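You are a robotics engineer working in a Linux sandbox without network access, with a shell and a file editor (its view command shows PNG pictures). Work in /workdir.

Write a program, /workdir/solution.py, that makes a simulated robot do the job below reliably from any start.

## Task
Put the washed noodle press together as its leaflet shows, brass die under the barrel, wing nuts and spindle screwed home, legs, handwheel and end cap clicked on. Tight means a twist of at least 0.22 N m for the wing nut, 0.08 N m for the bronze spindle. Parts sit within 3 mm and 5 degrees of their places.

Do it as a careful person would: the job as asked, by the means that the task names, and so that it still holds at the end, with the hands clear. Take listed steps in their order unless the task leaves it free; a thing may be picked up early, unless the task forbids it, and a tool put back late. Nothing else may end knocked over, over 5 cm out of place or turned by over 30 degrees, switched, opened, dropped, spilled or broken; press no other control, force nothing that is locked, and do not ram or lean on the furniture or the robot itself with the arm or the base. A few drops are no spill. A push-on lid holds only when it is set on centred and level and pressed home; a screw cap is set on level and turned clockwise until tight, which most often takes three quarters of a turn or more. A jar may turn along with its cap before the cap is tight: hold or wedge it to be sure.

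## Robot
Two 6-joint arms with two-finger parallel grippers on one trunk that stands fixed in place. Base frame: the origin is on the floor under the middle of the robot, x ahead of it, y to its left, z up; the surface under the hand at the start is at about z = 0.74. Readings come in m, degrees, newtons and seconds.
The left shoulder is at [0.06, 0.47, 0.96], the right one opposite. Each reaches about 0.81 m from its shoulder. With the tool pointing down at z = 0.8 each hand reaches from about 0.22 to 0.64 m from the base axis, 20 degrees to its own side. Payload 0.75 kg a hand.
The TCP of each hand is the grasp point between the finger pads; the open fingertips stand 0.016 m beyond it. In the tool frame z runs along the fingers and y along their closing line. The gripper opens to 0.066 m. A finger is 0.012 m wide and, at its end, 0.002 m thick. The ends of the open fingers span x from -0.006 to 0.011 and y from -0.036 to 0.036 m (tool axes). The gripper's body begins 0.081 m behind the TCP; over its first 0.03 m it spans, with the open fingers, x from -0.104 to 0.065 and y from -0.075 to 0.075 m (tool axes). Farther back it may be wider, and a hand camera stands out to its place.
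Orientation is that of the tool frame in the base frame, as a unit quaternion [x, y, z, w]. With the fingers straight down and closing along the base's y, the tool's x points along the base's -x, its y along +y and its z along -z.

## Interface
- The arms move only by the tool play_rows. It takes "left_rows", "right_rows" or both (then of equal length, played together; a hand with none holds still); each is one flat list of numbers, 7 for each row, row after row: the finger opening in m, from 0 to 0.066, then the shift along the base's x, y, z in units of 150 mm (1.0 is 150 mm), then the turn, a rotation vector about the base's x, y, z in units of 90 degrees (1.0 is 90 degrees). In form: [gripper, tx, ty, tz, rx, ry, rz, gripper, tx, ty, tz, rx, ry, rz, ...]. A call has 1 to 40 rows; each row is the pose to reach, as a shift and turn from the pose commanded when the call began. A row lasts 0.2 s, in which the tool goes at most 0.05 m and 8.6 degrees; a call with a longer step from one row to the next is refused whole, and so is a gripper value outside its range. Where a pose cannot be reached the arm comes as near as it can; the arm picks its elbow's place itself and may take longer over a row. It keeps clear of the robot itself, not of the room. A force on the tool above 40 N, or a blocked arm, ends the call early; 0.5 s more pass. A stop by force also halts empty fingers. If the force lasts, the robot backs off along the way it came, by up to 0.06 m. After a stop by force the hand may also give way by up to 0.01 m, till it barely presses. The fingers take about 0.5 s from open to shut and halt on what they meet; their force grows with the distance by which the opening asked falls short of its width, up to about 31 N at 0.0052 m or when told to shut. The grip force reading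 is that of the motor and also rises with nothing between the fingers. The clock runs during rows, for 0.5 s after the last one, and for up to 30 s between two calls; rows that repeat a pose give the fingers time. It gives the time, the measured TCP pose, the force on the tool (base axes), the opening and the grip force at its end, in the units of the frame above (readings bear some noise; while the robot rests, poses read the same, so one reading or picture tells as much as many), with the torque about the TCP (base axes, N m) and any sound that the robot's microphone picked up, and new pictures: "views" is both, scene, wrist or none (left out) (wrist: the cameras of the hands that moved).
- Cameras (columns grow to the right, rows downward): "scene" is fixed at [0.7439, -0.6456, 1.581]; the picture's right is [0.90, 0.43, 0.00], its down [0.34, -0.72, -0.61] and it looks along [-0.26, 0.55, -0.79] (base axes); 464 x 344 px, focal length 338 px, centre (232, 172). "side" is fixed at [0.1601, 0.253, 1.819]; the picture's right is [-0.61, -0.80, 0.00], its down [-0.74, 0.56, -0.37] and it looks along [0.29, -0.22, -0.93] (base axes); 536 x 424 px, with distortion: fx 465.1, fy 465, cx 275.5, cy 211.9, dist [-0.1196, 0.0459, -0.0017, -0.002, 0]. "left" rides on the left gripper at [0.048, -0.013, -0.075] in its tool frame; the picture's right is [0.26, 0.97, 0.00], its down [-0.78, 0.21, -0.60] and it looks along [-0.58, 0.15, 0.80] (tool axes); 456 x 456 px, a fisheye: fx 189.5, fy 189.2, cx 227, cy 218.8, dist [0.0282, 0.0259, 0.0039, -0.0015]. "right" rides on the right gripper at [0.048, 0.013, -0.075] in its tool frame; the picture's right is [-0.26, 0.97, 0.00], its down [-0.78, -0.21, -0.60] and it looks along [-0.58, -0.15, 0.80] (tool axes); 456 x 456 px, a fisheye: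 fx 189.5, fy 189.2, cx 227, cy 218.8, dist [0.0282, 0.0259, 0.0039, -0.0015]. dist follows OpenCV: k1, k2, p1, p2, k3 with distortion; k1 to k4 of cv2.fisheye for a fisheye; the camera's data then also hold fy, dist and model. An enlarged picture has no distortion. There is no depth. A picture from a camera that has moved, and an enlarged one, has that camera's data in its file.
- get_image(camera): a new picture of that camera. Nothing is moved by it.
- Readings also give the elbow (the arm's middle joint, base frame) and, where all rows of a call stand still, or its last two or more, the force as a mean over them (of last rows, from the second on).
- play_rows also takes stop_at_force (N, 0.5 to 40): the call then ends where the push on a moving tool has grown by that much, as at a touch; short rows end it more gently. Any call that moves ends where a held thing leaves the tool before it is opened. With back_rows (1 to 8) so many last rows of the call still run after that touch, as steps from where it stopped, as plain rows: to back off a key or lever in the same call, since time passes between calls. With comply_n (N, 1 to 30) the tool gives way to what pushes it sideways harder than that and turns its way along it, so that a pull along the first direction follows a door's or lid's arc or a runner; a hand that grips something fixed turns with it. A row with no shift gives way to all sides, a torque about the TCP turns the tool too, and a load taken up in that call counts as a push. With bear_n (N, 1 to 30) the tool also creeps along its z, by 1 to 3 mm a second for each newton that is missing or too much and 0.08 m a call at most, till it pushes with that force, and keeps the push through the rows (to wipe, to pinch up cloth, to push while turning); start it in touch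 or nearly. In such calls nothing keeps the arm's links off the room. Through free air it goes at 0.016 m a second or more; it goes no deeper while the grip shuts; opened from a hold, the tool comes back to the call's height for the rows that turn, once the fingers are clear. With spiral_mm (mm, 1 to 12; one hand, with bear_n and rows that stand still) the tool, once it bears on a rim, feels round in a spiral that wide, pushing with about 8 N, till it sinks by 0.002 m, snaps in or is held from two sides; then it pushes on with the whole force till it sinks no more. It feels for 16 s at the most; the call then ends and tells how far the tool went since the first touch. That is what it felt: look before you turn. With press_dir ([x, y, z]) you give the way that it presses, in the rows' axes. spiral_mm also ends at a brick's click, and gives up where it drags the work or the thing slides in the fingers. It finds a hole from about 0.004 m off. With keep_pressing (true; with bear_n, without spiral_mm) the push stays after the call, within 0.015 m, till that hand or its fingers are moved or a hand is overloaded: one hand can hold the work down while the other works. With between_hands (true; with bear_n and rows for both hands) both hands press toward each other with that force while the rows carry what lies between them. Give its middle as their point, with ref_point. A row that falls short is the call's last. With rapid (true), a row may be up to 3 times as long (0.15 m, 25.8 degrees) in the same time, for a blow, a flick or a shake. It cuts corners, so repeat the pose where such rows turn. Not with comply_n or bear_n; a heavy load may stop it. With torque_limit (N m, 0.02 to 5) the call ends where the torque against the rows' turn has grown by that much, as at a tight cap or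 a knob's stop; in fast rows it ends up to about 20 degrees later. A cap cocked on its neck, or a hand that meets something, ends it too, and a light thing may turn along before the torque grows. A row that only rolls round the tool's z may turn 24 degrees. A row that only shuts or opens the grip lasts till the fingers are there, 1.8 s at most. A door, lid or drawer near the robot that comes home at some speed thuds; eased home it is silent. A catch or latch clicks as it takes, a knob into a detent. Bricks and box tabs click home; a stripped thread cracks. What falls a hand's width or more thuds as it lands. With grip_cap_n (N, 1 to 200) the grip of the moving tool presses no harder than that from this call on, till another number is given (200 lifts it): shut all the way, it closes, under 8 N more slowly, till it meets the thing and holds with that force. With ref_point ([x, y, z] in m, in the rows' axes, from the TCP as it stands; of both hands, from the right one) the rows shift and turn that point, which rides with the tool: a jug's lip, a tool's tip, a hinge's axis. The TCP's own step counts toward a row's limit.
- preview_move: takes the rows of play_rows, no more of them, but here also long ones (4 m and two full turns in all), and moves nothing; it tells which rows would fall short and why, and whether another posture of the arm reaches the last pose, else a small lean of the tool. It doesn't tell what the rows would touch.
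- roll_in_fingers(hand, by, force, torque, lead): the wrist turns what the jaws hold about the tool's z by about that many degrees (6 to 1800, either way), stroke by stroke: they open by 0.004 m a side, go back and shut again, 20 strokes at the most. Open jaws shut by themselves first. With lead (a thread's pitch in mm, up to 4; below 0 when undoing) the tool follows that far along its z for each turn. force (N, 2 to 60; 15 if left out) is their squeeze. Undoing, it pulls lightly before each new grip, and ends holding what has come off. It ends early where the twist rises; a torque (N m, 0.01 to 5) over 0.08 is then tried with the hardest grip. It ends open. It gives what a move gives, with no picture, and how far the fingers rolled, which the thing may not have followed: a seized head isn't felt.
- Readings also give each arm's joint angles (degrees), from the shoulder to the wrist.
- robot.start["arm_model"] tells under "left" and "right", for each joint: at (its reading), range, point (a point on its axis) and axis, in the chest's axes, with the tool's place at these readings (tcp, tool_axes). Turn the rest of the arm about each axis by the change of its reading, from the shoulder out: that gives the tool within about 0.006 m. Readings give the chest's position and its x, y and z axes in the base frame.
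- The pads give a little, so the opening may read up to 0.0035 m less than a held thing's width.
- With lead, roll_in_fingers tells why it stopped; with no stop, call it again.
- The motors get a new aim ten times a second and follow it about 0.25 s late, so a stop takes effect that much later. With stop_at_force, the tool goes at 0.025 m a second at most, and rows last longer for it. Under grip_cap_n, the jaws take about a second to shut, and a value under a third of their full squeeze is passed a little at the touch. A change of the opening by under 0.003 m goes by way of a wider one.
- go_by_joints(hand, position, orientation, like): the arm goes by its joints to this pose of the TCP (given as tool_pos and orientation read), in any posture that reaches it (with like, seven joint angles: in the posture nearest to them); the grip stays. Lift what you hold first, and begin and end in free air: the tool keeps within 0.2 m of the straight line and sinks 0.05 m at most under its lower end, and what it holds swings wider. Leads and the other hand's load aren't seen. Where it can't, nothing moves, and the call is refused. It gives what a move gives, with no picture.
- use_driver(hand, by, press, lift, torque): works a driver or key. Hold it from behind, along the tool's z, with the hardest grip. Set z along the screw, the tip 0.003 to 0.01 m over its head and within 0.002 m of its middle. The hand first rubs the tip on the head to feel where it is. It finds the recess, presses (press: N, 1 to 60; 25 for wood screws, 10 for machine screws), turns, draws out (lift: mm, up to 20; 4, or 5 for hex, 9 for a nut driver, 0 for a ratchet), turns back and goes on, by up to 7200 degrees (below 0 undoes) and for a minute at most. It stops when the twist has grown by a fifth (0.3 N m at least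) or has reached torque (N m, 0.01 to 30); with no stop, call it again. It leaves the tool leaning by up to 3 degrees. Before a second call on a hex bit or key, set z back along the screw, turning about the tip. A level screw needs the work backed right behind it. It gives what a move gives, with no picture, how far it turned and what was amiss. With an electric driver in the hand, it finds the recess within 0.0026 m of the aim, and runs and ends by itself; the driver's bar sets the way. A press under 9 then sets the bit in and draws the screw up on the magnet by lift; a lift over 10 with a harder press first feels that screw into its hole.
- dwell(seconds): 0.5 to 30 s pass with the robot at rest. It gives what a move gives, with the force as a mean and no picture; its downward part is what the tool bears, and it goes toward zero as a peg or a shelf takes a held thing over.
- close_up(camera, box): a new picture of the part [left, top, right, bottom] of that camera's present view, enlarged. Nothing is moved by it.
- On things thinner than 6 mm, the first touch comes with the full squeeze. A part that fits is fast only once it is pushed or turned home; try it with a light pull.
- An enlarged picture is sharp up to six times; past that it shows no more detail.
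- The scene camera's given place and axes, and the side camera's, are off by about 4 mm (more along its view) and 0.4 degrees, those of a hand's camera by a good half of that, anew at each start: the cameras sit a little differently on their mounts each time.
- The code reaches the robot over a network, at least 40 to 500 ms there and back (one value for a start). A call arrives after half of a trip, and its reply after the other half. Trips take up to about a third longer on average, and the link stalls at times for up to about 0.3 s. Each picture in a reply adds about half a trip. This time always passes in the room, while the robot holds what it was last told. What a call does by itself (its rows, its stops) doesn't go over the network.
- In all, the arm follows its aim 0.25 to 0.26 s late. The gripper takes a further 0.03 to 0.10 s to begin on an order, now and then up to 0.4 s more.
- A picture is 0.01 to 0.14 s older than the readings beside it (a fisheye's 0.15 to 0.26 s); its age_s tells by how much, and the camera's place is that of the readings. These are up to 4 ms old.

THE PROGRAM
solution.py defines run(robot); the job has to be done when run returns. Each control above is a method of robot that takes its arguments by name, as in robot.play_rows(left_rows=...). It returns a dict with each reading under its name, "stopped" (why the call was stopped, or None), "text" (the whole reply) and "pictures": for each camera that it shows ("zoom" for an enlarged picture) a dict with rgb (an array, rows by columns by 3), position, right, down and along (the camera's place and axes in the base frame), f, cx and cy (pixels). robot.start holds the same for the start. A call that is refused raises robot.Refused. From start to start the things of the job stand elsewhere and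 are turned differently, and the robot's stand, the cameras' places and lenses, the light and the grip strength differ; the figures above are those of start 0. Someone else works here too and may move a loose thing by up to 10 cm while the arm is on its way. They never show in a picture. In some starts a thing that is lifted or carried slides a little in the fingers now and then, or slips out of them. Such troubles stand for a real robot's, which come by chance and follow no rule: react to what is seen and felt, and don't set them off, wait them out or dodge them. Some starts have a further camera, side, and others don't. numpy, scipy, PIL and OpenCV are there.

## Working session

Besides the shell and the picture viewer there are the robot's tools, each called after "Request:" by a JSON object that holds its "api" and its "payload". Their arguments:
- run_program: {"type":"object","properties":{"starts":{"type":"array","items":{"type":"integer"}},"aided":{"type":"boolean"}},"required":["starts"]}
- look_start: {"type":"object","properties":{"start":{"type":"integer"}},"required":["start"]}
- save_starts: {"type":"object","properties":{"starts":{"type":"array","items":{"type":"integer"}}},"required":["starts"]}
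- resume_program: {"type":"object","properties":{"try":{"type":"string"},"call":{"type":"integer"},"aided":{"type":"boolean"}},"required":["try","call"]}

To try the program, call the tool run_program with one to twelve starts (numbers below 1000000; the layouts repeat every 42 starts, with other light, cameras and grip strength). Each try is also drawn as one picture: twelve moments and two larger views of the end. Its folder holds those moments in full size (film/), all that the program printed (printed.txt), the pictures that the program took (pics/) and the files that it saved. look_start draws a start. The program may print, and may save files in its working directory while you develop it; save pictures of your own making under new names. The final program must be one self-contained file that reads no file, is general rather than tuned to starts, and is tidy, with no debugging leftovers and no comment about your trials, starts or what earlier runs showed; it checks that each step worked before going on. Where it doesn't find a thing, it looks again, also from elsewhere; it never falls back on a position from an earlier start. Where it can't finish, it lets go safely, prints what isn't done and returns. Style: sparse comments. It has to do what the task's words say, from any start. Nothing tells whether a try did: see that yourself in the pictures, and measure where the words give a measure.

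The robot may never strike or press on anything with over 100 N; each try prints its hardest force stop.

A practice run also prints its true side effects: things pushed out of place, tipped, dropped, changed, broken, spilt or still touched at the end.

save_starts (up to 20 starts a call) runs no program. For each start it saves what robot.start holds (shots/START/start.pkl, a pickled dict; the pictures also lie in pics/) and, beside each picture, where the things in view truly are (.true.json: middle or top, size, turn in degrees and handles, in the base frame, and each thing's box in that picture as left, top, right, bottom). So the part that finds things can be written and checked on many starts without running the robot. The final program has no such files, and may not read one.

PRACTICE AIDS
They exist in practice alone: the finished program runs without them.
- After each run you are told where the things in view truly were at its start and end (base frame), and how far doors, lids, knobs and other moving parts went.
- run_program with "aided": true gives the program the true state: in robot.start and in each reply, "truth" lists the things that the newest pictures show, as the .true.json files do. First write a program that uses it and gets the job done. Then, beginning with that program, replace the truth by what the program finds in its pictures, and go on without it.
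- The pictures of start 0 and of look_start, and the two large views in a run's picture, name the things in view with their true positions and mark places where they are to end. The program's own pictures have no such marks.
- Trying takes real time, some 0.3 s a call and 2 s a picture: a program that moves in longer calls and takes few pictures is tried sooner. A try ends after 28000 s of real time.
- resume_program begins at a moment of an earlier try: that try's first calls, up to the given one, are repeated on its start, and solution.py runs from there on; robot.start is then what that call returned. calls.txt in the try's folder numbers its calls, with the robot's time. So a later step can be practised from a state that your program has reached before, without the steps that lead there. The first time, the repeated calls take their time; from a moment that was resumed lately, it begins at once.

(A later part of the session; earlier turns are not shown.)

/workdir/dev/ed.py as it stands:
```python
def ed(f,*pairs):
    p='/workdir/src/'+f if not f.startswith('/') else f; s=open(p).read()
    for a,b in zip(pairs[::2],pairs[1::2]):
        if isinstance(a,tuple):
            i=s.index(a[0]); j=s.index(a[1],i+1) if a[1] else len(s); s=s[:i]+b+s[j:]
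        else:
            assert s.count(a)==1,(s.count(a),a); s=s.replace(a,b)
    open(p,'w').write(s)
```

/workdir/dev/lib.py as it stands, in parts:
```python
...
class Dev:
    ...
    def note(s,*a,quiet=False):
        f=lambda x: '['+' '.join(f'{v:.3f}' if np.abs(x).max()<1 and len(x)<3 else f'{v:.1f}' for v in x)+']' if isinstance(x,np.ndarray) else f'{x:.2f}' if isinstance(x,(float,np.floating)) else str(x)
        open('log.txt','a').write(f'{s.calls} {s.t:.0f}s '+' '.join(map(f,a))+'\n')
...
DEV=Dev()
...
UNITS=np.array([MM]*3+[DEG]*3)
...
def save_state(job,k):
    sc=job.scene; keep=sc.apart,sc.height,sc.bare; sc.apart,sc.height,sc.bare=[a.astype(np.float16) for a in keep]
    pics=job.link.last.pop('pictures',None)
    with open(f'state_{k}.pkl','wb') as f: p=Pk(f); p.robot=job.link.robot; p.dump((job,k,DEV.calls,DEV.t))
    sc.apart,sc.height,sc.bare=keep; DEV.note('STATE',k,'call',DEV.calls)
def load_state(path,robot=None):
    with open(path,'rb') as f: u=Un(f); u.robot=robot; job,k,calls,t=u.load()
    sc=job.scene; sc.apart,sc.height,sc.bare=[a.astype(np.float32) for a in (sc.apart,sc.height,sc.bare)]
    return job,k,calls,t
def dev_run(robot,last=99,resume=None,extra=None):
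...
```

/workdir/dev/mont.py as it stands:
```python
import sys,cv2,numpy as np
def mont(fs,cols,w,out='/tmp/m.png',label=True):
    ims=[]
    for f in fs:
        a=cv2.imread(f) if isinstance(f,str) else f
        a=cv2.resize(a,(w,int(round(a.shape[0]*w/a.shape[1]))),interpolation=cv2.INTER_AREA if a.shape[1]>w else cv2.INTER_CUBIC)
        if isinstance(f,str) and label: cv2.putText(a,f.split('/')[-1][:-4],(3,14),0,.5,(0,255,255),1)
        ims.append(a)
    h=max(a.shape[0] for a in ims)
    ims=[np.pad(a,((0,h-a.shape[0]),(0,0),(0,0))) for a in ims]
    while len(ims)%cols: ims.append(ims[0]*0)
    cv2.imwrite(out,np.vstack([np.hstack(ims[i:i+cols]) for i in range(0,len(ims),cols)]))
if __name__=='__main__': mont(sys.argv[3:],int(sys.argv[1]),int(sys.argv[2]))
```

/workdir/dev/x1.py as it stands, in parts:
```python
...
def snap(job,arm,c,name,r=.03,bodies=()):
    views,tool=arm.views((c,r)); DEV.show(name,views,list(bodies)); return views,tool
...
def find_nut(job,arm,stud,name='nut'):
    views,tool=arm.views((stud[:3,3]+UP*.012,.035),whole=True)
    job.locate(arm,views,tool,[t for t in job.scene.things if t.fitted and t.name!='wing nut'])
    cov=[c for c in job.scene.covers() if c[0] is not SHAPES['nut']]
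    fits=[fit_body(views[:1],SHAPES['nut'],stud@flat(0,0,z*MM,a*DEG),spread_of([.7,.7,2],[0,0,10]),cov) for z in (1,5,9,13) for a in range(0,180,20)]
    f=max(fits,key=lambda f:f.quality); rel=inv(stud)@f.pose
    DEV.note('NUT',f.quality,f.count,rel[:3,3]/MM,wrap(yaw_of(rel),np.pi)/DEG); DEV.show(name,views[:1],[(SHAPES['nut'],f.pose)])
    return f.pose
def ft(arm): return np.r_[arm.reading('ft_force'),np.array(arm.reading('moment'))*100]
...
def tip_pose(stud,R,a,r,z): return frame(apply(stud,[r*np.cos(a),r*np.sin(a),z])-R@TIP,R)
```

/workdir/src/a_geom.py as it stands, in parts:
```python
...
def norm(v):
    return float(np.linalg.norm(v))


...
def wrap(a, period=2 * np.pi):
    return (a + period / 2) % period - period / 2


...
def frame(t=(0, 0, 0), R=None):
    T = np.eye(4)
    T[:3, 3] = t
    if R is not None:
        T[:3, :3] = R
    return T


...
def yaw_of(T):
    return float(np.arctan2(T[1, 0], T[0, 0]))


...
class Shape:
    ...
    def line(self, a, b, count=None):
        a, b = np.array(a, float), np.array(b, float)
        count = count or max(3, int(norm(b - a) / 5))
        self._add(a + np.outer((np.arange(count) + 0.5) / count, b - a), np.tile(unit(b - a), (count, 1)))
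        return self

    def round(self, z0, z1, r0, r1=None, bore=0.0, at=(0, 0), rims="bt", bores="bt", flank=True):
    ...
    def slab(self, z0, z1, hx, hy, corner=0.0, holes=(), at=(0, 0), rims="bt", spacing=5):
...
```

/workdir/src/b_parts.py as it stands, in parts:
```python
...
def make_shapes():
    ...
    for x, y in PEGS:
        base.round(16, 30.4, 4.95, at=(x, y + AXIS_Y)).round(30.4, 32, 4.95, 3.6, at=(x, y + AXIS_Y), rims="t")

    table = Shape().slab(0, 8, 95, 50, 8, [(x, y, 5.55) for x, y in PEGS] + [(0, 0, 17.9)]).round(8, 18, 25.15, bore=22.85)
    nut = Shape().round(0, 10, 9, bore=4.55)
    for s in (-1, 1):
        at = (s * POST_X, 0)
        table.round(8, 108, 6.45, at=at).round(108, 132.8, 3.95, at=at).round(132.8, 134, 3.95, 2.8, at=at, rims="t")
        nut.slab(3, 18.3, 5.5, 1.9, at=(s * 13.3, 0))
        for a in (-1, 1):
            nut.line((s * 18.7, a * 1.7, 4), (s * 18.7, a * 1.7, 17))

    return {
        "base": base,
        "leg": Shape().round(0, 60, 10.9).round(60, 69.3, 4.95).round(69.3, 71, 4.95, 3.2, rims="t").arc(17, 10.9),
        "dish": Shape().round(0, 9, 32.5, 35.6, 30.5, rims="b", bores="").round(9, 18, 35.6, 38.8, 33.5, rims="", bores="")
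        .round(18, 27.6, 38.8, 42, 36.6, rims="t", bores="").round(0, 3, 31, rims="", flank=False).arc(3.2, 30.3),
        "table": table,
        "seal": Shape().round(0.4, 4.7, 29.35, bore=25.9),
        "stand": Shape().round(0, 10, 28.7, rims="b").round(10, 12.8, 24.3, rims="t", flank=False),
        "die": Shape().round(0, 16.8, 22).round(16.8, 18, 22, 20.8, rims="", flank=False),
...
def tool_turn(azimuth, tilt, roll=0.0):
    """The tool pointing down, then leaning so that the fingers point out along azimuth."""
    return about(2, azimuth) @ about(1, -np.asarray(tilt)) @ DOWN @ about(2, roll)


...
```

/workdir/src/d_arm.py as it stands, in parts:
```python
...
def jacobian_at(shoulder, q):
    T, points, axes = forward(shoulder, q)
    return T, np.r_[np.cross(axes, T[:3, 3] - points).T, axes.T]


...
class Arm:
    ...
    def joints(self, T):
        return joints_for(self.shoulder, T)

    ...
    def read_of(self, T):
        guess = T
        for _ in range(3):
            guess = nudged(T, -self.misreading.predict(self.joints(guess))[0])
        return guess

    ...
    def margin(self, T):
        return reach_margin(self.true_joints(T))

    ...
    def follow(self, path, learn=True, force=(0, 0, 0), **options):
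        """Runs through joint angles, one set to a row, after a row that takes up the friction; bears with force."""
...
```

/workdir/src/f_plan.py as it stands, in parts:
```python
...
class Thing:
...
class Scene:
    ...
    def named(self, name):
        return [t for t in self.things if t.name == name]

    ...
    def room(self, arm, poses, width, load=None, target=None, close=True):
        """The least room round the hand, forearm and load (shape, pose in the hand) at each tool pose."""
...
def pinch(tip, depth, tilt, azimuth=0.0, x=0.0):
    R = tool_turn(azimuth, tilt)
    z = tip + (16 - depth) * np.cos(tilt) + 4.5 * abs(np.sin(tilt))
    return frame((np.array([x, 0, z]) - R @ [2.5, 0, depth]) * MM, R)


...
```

```bash
cd /workdir/runs; grep -E "stroke|NUT|>>|FAIL" 020_start15/log.txt | cut -c1-170
```

```text
501 792s NUT 0.53 102 [0.3 -0.4 7.5] -59.89
507 806s stroke 0 0.57/0.08/-0.6 0.36/0.06/-0.8 0.26/0.03/-1.1 37.30
514 816s NUT 0.55 102 [0.1 -0.8 7.0] -59.61
520 828s stroke 1 0.26/0.09/-0.5 0.27/0.08/-0.8 0.16/0.02/-1.1 37.10
527 838s NUT 0.55 101 [0.1 -0.9 6.1] -59.08
533 852s stroke 2 0.58/0.03/-0.4 0.59/0.06/-0.8 0.28/0.04/-1.1 37.20
540 861s NUT 0.54 103 [-0.1 -1.0 5.3] -58.96
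546 875s stroke 3 0.37/0.04/-0.4 0.47/0.10/-0.7 0.58/0.06/-1.0 37.20
553 884s NUT 0.53 104 [-0.3 -1.2 3.9] -54.64
559 897s stroke 4 0.57/0.06/-0.2 0.26/0.09/-0.4 0.37/0.09/-1.0 37.00
566 907s NUT 0.49 106 [-0.4 -1.0 3.8] -59.39
572 920s stroke 5 0.49/0.06/-0.3 0.29/0.10/-0.7 0.58/0.06/-1.0 37.10
579 929s NUT 0.51 101 [-0.2 -0.7 3.7] -57.47
585 942s stroke 6 0.67/0.03/-0.3 0.38/0.08/-0.7 0.18/0.10/-1.0 37.00
592 952s NUT 0.50 103 [-0.5 -0.9 2.3] -54.52
598 965s stroke 7 0.27/0.10/-0.3 0.38/0.05/-0.5 0.37/0.06/-0.8 37.10
605 974s NUT 0.50 102 [-0.4 -1.0 1.6] -57.73
611 987s stroke 8 0.46/0.06/-0.4 0.36/0.04/-0.6 0.86/0.16/-0.7 37.20
618 996s NUT 0.51 101 [-0.7 0.0 0.4] -52.26
624 1010s stroke 9 1.45/0.35/0.2 0.96/0.16/0.2 0.86/0.13/0.2 37.30
631 1020s NUT 0.45 103 [0.2 0.3 0.1] -78.84
635 1030s   >> stopped in row 4 (left hand): the held thing left the tool; the commanded pose is now the measured one
635 1030s FAIL Traceback (most recent call last):
```

```bash
cd /workdir/runs/020_start15; ls film; python3 /workdir/dev/mont.py 4 400 dbg/0501_nut0.jpg dbg/0605_nut0.jpg dbg/0618_nut0.jpg dbg/0631_nut0.jpg
```

```text
00_780s.png
01_822s.png
02_822s.png
03_867s.png
04_867s.png
05_913s.png
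06_913s.png
07_963s.png
08_963s.png
09_1017s.png
10_1017s.png
11_1030s.png
```

View /tmp/m.png

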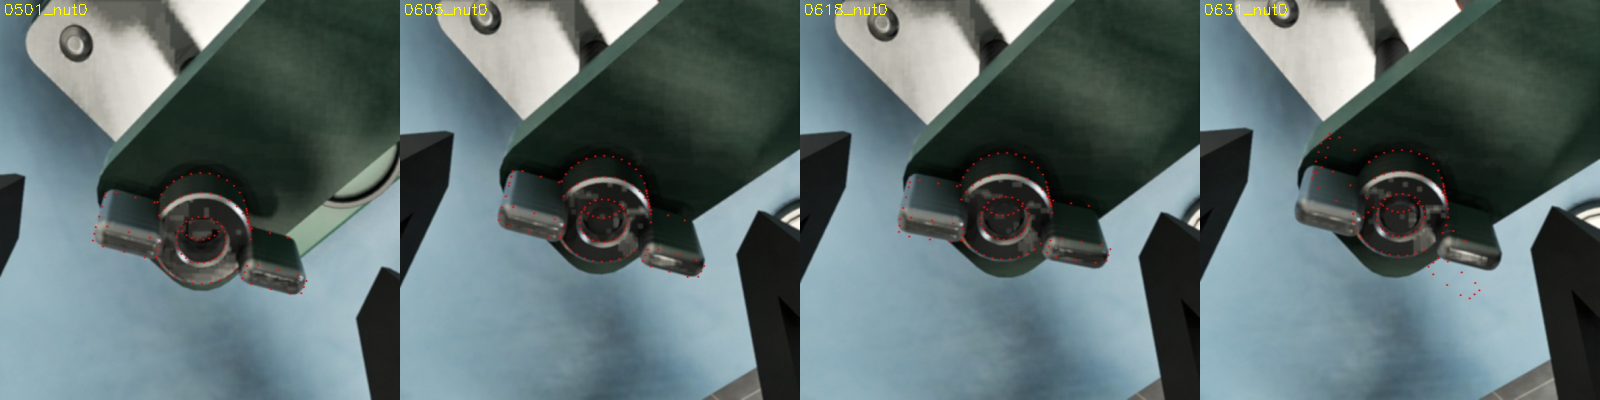

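```bash
cd /workdir/runs/; ls 017_start15/pics/*zoom.png | tail -12 | tr '\n' ' '; python3 /workdir/dev/mont.py 2 700 017_start15/dbg/0496_nut0.jpg 018_start15/dbg/0500_nut0.jpg
```

```text
017_start15/pics/512_zoom.png 017_start15/pics/515_zoom.png 017_start15/pics/519_zoom.png 017_start15/pics/523_zoom.png 017_start15/pics/533_zoom.png 017_start15/pics/541_zoom.png 017_start15/pics/546_zoom.png 017_start15/pics/551_zoom.png 017_start15/pics/558_zoom.png 017_start15/pics/562_zoom.png 017_start15/pics/567_zoom.png 017_start15/pics/571_zoom.png 
```

View /tmp/m.png

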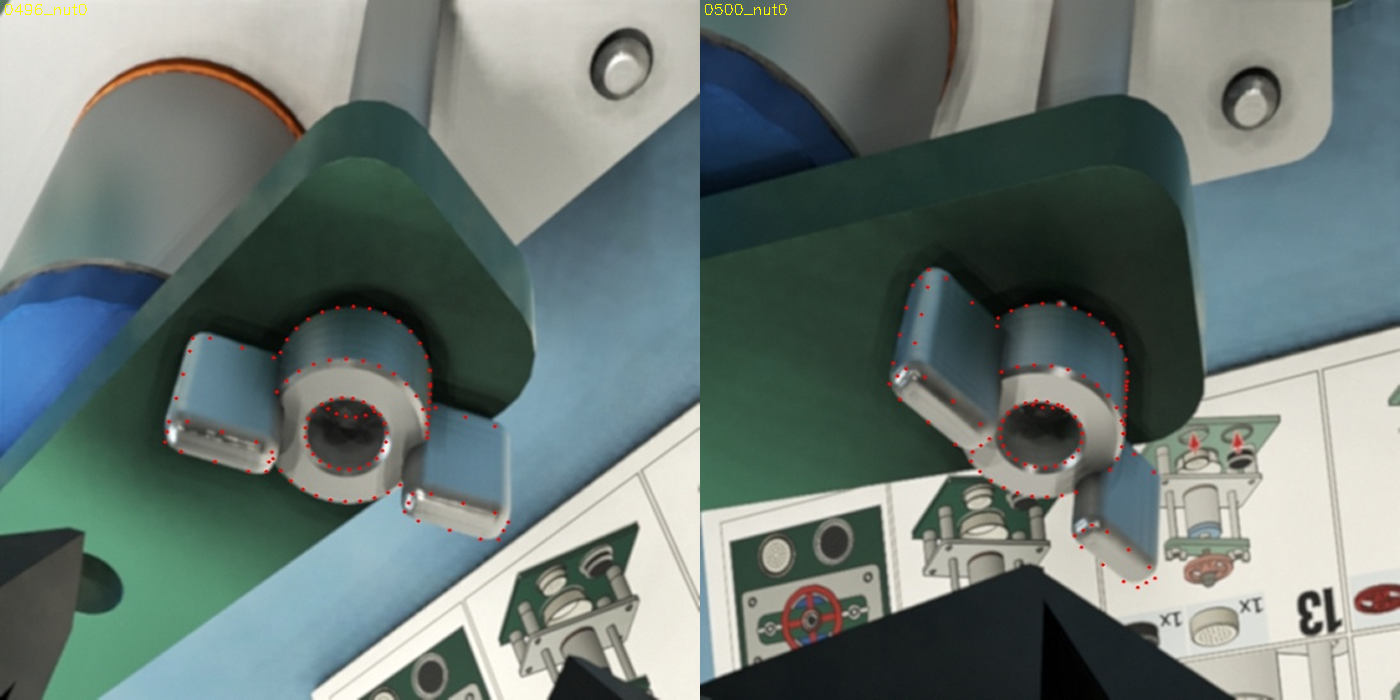

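```bash
cd /workdir/dev; cat > /tmp/e1.py <<'EOF'
from ed import ed
ed('b_parts.py',('        nut.slab(3, 18.3','    return {'),'''        nut.slab(3.2, 18.4, 5.5, 1.7, at=(s * 13.2, 0), spacing=1.1)
        for a in (-1, 1):
            nut.line((s * 18.6, a * 1.6, 4), (s * 18.6, a * 1.6, 17.5), 12).line((s * 7.8, a * 1.6, 11), (s * 7.8, a * 1.6, 17.5), 6)

''')
ed('/workdir/dev/x1.py',"for z in (1,5,9,13) for a in range(0,180,20)]","for z in (1,4,7) for a in range(0,180,12)]","[.7,.7,2],[0,0,10]","[.5,.5,1.5],[0,0,6]")
EOF
PYTHONPATH=. python3 /tmp/e1.py; cd /workdir; cat > solution.py <<'EOF'
import sys; sys.path.insert(0,'/workdir/dev')
from x1 import *
def exp(job):
    arm=job.arms[0]
    stud=min((job.at(x,0,198) for x in (-58,58)),key=lambda T:norm(T[:3,3]-arm.shoulder))
    th=[t for t in job.scene.named('wing nut') if t.fitted][0]
    out=(stud[:3,3]-arm.shoulder); R=tool_turn(np.arctan2(out[1],out[0]),25*DEG)
    arm.opening=0.; arm.line(arm.read_of(tip_pose(stud,R,0,0,.04)))
    for r,h in ((15,14.5),(15,14.5),(16,13),(17,7),(17,7)):
        th.pose=find_nut(job,arm,stud); rel=inv(stud)@th.pose; a=yaw_of(rel)+45*DEG; z=rel[2,3]+h*MM
        near=np.arctan2(-out[1],-out[0])-yaw_of(stud)
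        if abs(wrap(a-near-45*DEG))>np.pi/2: a+=np.pi
        P=lambda a,z: arm.read_of(tip_pose(stud,R,a,r*MM,z))
        arm.line(P(a,.03),P(a,z)); arm.line(P(a,z)); DEV.note('in',r,h,'from near',wrap(a-near)/DEG,gap(P(a,z),arm.read)/UNITS,ft(arm))
        step=40*DEG; blocked=False
        for k in range(9 if h>10 else 5):
            path=[P(b,z) for b in np.linspace(a,a-step,4)[1:]]; a-=step
            arm.follow([arm.joints(T) for T in path],learn=False)
            d=stud[:3,:3].T@(arm.read-path[-1])[:3,3]/MM; rad=np.array([np.cos(a),np.sin(a),0]); tan=np.array([np.sin(a),-np.cos(a),0])
            DEV.note('arc',round(wrap(a-near)/DEG),'rad,tan,z',np.array([d@rad,d@tan,d[2]]),ft(arm),'lead',(arm.joints(arm.command)-arm.angles)/DEG)
            if d@tan<-8: blocked=True; break
        snap(job,arm,stud[:3,3]+UP*.012,'end')
        b=a+(60 if blocked else 10)*DEG
        arm.line(P(b,z),P(b,.036),arm.read_of(tip_pose(stud,R,0,0,.04)),learn=False)
    th.pose=find_nut(job,arm,stud); save_state(job,'n2')
def run(robot):
    dev_run(robot,last=0,resume='/workdir/runs/017_start15/state_n.pkl',extra=exp)
EOF
```

```text
(no output)
```

Request:
{"api": "resume_program", "payload": {"try": "017_start15", "call": 496}}

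```text
start 15: the program ran to its end; ended at 880 s after 72 calls; force stops 0; side effects: none; picture: runs/021_start15/film.png
truly, at the start (base frame, m): green press base middle [0.469, 0.113, 0.756], turned -94.0 degrees; white catch dish middle [0.347, 0.425, 0.754], turned -103.0 degrees; press table middle [0.57, 0.36, 0.807], turned -91.0 degrees; brass die middle [0.292, 0.081, 0.749], turned -92.0 degrees; black die middle [0.327, -0.153, 0.749], turned -159.0 degrees; white die middle [0.303, -0.058, 0.749], turned 63.0 degrees; orange seal middle [0.32, 0.159, 0.752], turned -90.0 degrees; steel barrel middle [0.343, 0.296, 0.775], turned -106.0 degrees; cream piston middle [0.442, -0.154, 0.778], turned -88.0 degrees; blue barrel lid middle [0.502, -0.069, 0.748], turned 13.0 degrees; green yoke middle [0.611, -0.132, 0.747], turned -87.0 degrees; steel leg middle [0.443, 0.438, 0.775], turned -57.0 degrees; steel leg middle [0.48, 0.313, 0.775], turned -88.0 degrees; steel leg middle [0.457, 0.374, 0.775], turned 135.0 degrees; steel leg middle [0.438, 0.323, 0.775], turned 37.0 degrees; wing nut middle [0.312, -0.286, 0.749], turned -117.0 degrees
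truly, at the end (base frame, m): green press base middle [0.469, 0.113, 0.756], turned -94.0 degrees; white catch dish middle [0.501, 0.11, 0.77], turned 152.0 degrees; press table middle [0.5, 0.11, 0.883], turned -95.0 degrees; black die middle [0.327, -0.153, 0.749], turned -159.0 degrees; white die middle [0.303, -0.058, 0.749], turned 63.0 degrees; orange seal middle [0.499, 0.11, 0.826], turned -85.0 degrees; steel barrel middle [0.499, 0.11, 0.864], turned -80.0 degrees; blue barrel lid middle [0.5, 0.11, 0.901], turned -2.0 degrees; green yoke middle [0.499, 0.11, 0.931], turned -95.0 degrees; steel leg middle [0.469, 0.193, 0.792], turned -82.0 degrees; steel leg middle [0.541, 0.188, 0.792], turned 121.0 degrees; steel leg middle [0.458, 0.033, 0.792], turned -28.0 degrees; wing nut middle [0.312, -0.286, 0.749], turned -117.0 degrees; wing nut middle [0.504, 0.168, 0.953], turned -26.0 degrees; bronze spindle middle [0.337, -0.226, 0.779], turned -79.0 degrees; red handwheel middle [0.502, -0.254, 0.749], turned -86.0 degrees
ok calls 568 t 880 real 127 cpu 11
```

```bash
cd /workdir/runs; grep -v locate 021_start15/log.txt | cut -d' ' -f3- | cut -c1-170
```

```text
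NUT 0.50 188 [-0.3 -0.5 7.7] -59.64
in 15 14.50 from near 105.62 [0.4 -0.8 1.3 -0.2 -0.1 -0.1] [12.3 -10.7 -0.1 -1.0 -7.0 -3.0]
arc 66 rad,tan,z [-0.0 -1.8 3.1] [14.6 -12.0 1.5 20.0 22.0 -1.0] lead [0.1 -2.5 0.4 0.1 -0.3 -0.1]
arc 26 rad,tan,z [-0.2 -3.5 3.5] [11.2 -10.6 1.9 19.0 21.0 4.0] lead [0.4 -2.3 0.2 0.1 0.0 0.0]
arc -14 rad,tan,z [-1.7 -5.8 2.0] [-13.5 4.7 -1.7 -15.0 -28.0 0.0] lead [0.6 -0.1 -0.6 0.3 -0.0 -0.2]
arc -54 rad,tan,z [-8.9 -7.0 1.9] [-17.1 3.1 0.7 -13.0 -23.0 -6.0] lead [1.0 -0.0 -0.7 0.8 -0.1 -0.4]
arc -94 rad,tan,z [-9.5 -0.1 4.4] [-17.2 5.9 1.3 -28.0 -15.0 0.0] lead [0.9 0.3 -0.8 0.5 -0.0 -0.0]
arc -134 rad,tan,z [-4.0 2.5 3.9] [-15.4 8.5 0.7 6.0 -1.0 1.0] lead [0.2 0.3 -1.0 0.4 0.1 -0.3]
arc -174 rad,tan,z [-0.8 -6.2 5.0] [-16.1 14.9 2.1 -15.0 -16.0 -2.0] lead [-0.8 0.3 -0.8 -0.0 -0.2 -0.5]
arc 146 rad,tan,z [0.2 -0.5 4.3] [13.0 -7.8 1.0 12.0 27.0 -4.0] lead [-0.2 -2.4 0.5 0.0 -0.8 -0.0]
arc 106 rad,tan,z [0.7 -0.4 -0.2] [14.4 -9.8 1.8 17.0 32.0 0.0] lead [-0.1 -2.8 0.4 -0.1 -0.7 0.2]
NUT 0.54 141 [-0.5 0.8 7.5] 70.72
in 15 14.50 from near 55.98 [0.5 -1.0 0.4 -0.2 -0.0 0.2] [3.3 -1.9 -5.6 -9.0 -30.0 2.0]
arc 16 rad,tan,z [-0.0 -2.9 1.2] [11.9 -12.5 1.4 24.0 29.0 2.0] lead [0.4 -2.6 0.2 -0.1 -0.4 0.4]
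arc -24 rad,tan,z [-2.8 -6.4 0.5] [-15.0 6.6 -2.7 -16.0 -27.0 -1.0] lead [0.8 -0.2 -0.8 0.2 0.3 0.3]
arc -64 rad,tan,z [-9.7 -6.5 1.6] [-18.1 4.9 -0.2 -11.0 -25.0 -6.0] lead [1.2 0.2 -1.1 0.6 0.2 0.2]
arc -104 rad,tan,z [-8.1 1.2 4.2] [-16.1 7.3 2.0 -28.0 -15.0 -1.0] lead [0.5 0.2 -0.6 0.6 -0.2 -0.7]
arc -144 rad,tan,z [-2.4 0.2 3.8] [-16.3 10.8 0.6 -21.0 -14.0 5.0] lead [-0.1 0.3 -0.9 0.3 -0.1 -0.2]
arc 176 rad,tan,z [-2.4 -8.9 4.8] [-14.0 15.0 2.4 -13.0 -14.0 2.0] lead [-1.0 0.4 -0.9 -0.4 -0.1 -0.2]
NUT 0.47 149 [-0.3 0.6 7.1] 41.40
in 16 13 from near 26.65 [-0.1 -0.7 -0.5 -0.2 0.0 0.1] [1.1 -1.2 5.0 12.0 35.0 7.0]
arc -13 rad,tan,z [-0.2 -4.2 -0.3] [-9.4 2.8 -1.4 0.0 -11.0 -3.0] lead [0.5 -0.2 -0.8 0.1 0.1 0.1]
arc -53 rad,tan,z [-3.1 -5.1 -0.5] [-15.5 6.2 -2.3 -10.0 -28.0 3.0] lead [0.6 0.1 -1.4 0.4 0.4 0.0]
arc -93 rad,tan,z [1.3 -1.6 -0.3] [-14.1 9.7 -2.6 -23.0 -23.0 3.0] lead [0.0 -0.1 -1.0 -0.3 0.1 0.4]
arc -133 rad,tan,z [1.2 -2.6 0.0] [-13.0 9.9 -2.8 -20.0 -24.0 0.0] lead [-0.5 -0.1 -1.1 0.1 0.4 -0.6]
arc -173 rad,tan,z [-0.4 -6.8 0.2] [-13.3 14.2 -1.7 -20.0 -25.0 -4.0] lead [-0.8 -0.1 -1.1 -0.2 0.3 -0.6]
arc 147 rad,tan,z [-8.0 -13.2 0.6] [19.4 -4.4 0.9 21.0 32.0 -2.0] lead [-1.6 -2.7 0.1 -0.6 -0.4 -0.6]
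NUT 0.52 147 [-0.3 0.5 6.7] 70.34
in 17 7 from near 55.59 [-0.2 0.7 0.3 -0.0 -0.1 -0.1] [-7.9 6.1 -1.3 -20.0 -30.0 1.0]
arc 16 rad,tan,z [-0.1 -4.7 1.1] [12.1 -11.4 0.4 29.0 26.0 1.0] lead [0.5 -2.7 0.3 0.1 -0.4 0.1]
arc -24 rad,tan,z [-4.4 -8.1 1.0] [-10.3 0.9 1.2 -5.0 -13.0 0.0] lead [1.0 -0.0 -0.7 0.4 0.3 0.1]
NUT 0.49 152 [-0.4 0.3 6.7] 34.80
in 17 7 from near 20.05 [0.2 -0.0 0.8 0.1 -0.2 -0.0] [11.2 -9.6 1.2 16.0 15.0 -3.0]
arc -20 rad,tan,z [-2.2 -6.5 0.4] [-11.7 3.1 -2.8 -22.0 -29.0 -3.0] lead [0.8 -0.1 -0.8 0.1 0.2 0.1]
arc -60 rad,tan,z [-1.5 -2.1 -1.7] [-14.2 8.4 -2.9 -20.0 -27.0 4.0] lead [0.3 -0.2 -0.9 0.0 0.0 -0.0]
arc -100 rad,tan,z [0.2 -1.0 -0.9] [-15.0 10.0 -2.7 -25.0 -28.0 -4.0] lead [-0.3 -0.2 -0.8 0.1 -0.1 -0.4]
arc -140 rad,tan,z [1.5 -2.6 -0.4] [-13.3 10.9 -2.1 -23.0 -22.0 -2.0] lead [-0.5 -0.2 -0.9 -0.1 0.2 -0.3]
arc -180 rad,tan,z [-1.2 -11.2 0.1] [-8.2 12.4 0.6 -14.0 -12.0 -7.0] lead [-1.2 0.1 -1.2 -0.6 0.3 -0.5]
NUT 0.54 150 [-0.4 0.6 6.0] 72.05
STATE n2 call 568
```

```bash
cd /workdir/dev; cat > s9.py <<'EOF'
from lib import *
os.chdir('/workdir/dev/fake')
def full(job,n=12):
    sc=job.scene
    for nme,z in (('dish',16),('table',76),('seal',84),('brass die',84),('barrel',89),('piston',102),('lid',152),('yoke',184)):
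        for t in sc.named(nme): t.pose=job.at(0,0,z); t.fitted=True
    for t,(x,y) in zip(sc.named('leg'),PEGS): t.pose=job.at(x,y,16); t.fitted=True
    sc.things=[t for t in sc.things if t.name not in('wing nut','spindle')]
def best_range(job,P,tip,depth,width,margin):
    out=[]
    for arm in job.arms:
        best=(0,0)
        for tilt in range(0,75,5):
            az=np.arctan2(*(P[:2,3]-arm.shoulder[:2])[::-1])+np.arange(-150,151,5)*DEG
            T=np.array([frame(P[:3,3])@pinch(tip,depth,tilt*DEG,a) for a in az])
            ok=arm.margin(T)>margin
            if ok.any(): ok[ok]=job.scene.room(arm,T[ok],width)>.005
            run=max((len(list(g)) for k,g in itertools.groupby(ok) if k),default=1)
            best=max(best,((run-1)*5,-tilt))
        out.append(best)
    k=int(out[1]>out[0]); return f'{"lr"[k]}{out[k][0]}@{-out[k][1]}'
if __name__=='__main__':
  for s in (0,1,2,3,5,7,9,12,14,15,17,18):
    job=load_state(f'state_f{s}.pkl')[0]; full(job); o=[]
    for x in (-58,58):
        job.scene.things.append(Thing(KINDS['wing nut'],job.at(-x,0,198)))
        P=job.at(x,0,198); o.append('D%.0f '%(min(norm((P[:3,3]-a.shoulder)[:2]) for a in job.arms)*100)+best_range(job,P,4,9,.05,.01)+' '+best_range(job,P,4,9,.05,.025)); job.scene.things.pop()
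    job.scene.things+=[Thing(KINDS['wing nut'],job.at(x,0,198)) for x in (-58,58)]
    o.append('spindle '+best_range(job,job.at(0,0,180),35,8,.044,.01)+' '+best_range(job,job.at(0,0,180),35,8,.044,.025))
    print(s,' | '.join(o),flush=True)
EOF
OMP_NUM_THREADS=1 python3 s9.py; python3 - <<'EOF'
from lib import *
import re
job=load_state('/workdir/runs/017_start15/state_n.pkl')[0]; arm=job.arms[0]
stud=min((job.at(x,0,198) for x in (-58,58)),key=lambda T:norm(T[:3,3]-arm.shoulder)); out=stud[:3,3]-arm.shoulder; R=tool_turn(np.arctan2(out[1],out[0]),25*DEG)
near=np.arctan2(-out[1],-out[0]); X=[];Y=[]
for l in open('/workdir/runs/021_start15/log.txt'):
    if ' arc ' not in l: continue
    a=near+float(l.split()[3])*DEG; v=[np.array(x.split(),float) for x in re.findall(r'\[(.*?)\]',l)]
    T=arm.read_of(frame(stud[:3,3]+[.015*np.cos(a),.015*np.sin(a),.02]-R@[.0025,0,.016],R)); q=arm.joints(T); J=jacobian_at(arm.shoulder,q)[1]
    X.append(-J.T@(v[1]*[1,1,1,.01,.01,.01])); Y.append(v[2])
X=np.array(X);Y=np.array(Y)
for j in range(6):
    p=np.polyfit(X[:,j],Y[:,j],1); print(j,p,np.std(Y[:,j]-np.polyval(p,X[:,j])),X[:,j].std())
EOF
```

```text
0 D62 l120@45 l110@45 | D70 l55@50 l40@50 | spindle l100@55 l80@50
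1 D60 l140@35 l130@40 | D67 l90@45 l70@45 | spindle l120@50 l100@45
2 D63 l120@50 l100@45 | D66 r100@50 r80@45 | spindle l100@55 l75@50
3 D62 l125@50 l110@45 | D64 r120@50 r100@45 | spindle l100@55 l80@50
5 D57 l160@30 l150@40 | D67 l80@45 l60@45 | spindle l125@50 l110@45
7 D60 l140@40 l125@40 | D68 l70@45 l50@45 | spindle l110@45 l90@45
9 D68 r70@45 r55@45 | D59 r150@40 r135@40 | spindle r120@50 r100@45
12 D62 l120@45 l100@45 | D62 r130@50 r110@45 | spindle l100@55 l80@50
14 D71 l70@55 l35@50 | D68 r100@55 r75@50 | spindle r70@60 r40@55
15 D54 l300@0 l300@0 | D60 l140@40 l125@40 | spindle l170@40 l150@30
17 D62 l130@45 l110@40 | D61 r130@45 r110@40 | spindle r110@55 r90@50
18 D57 l170@45 l150@35 | D65 l100@45 l80@45 | spindle l135@50 l120@45
0 [ 0.37 -0.05] 0.13030177697481254 1.864714109579053
1 [ 0.23 -0.65] 1.1275099612412005 0.8425122138951225
2 [ 0.14 -0.33] 0.17775748523785517 3.7158767477285974
3 [0.55 0.04] 0.16904857005122303 0.5218241962452937
4 [-0.09 -0.15] 0.2180756631688942 2.4390251517025656
5 [-0.01 -0.13] 0.3128819323012781 0.03795412462744536
```

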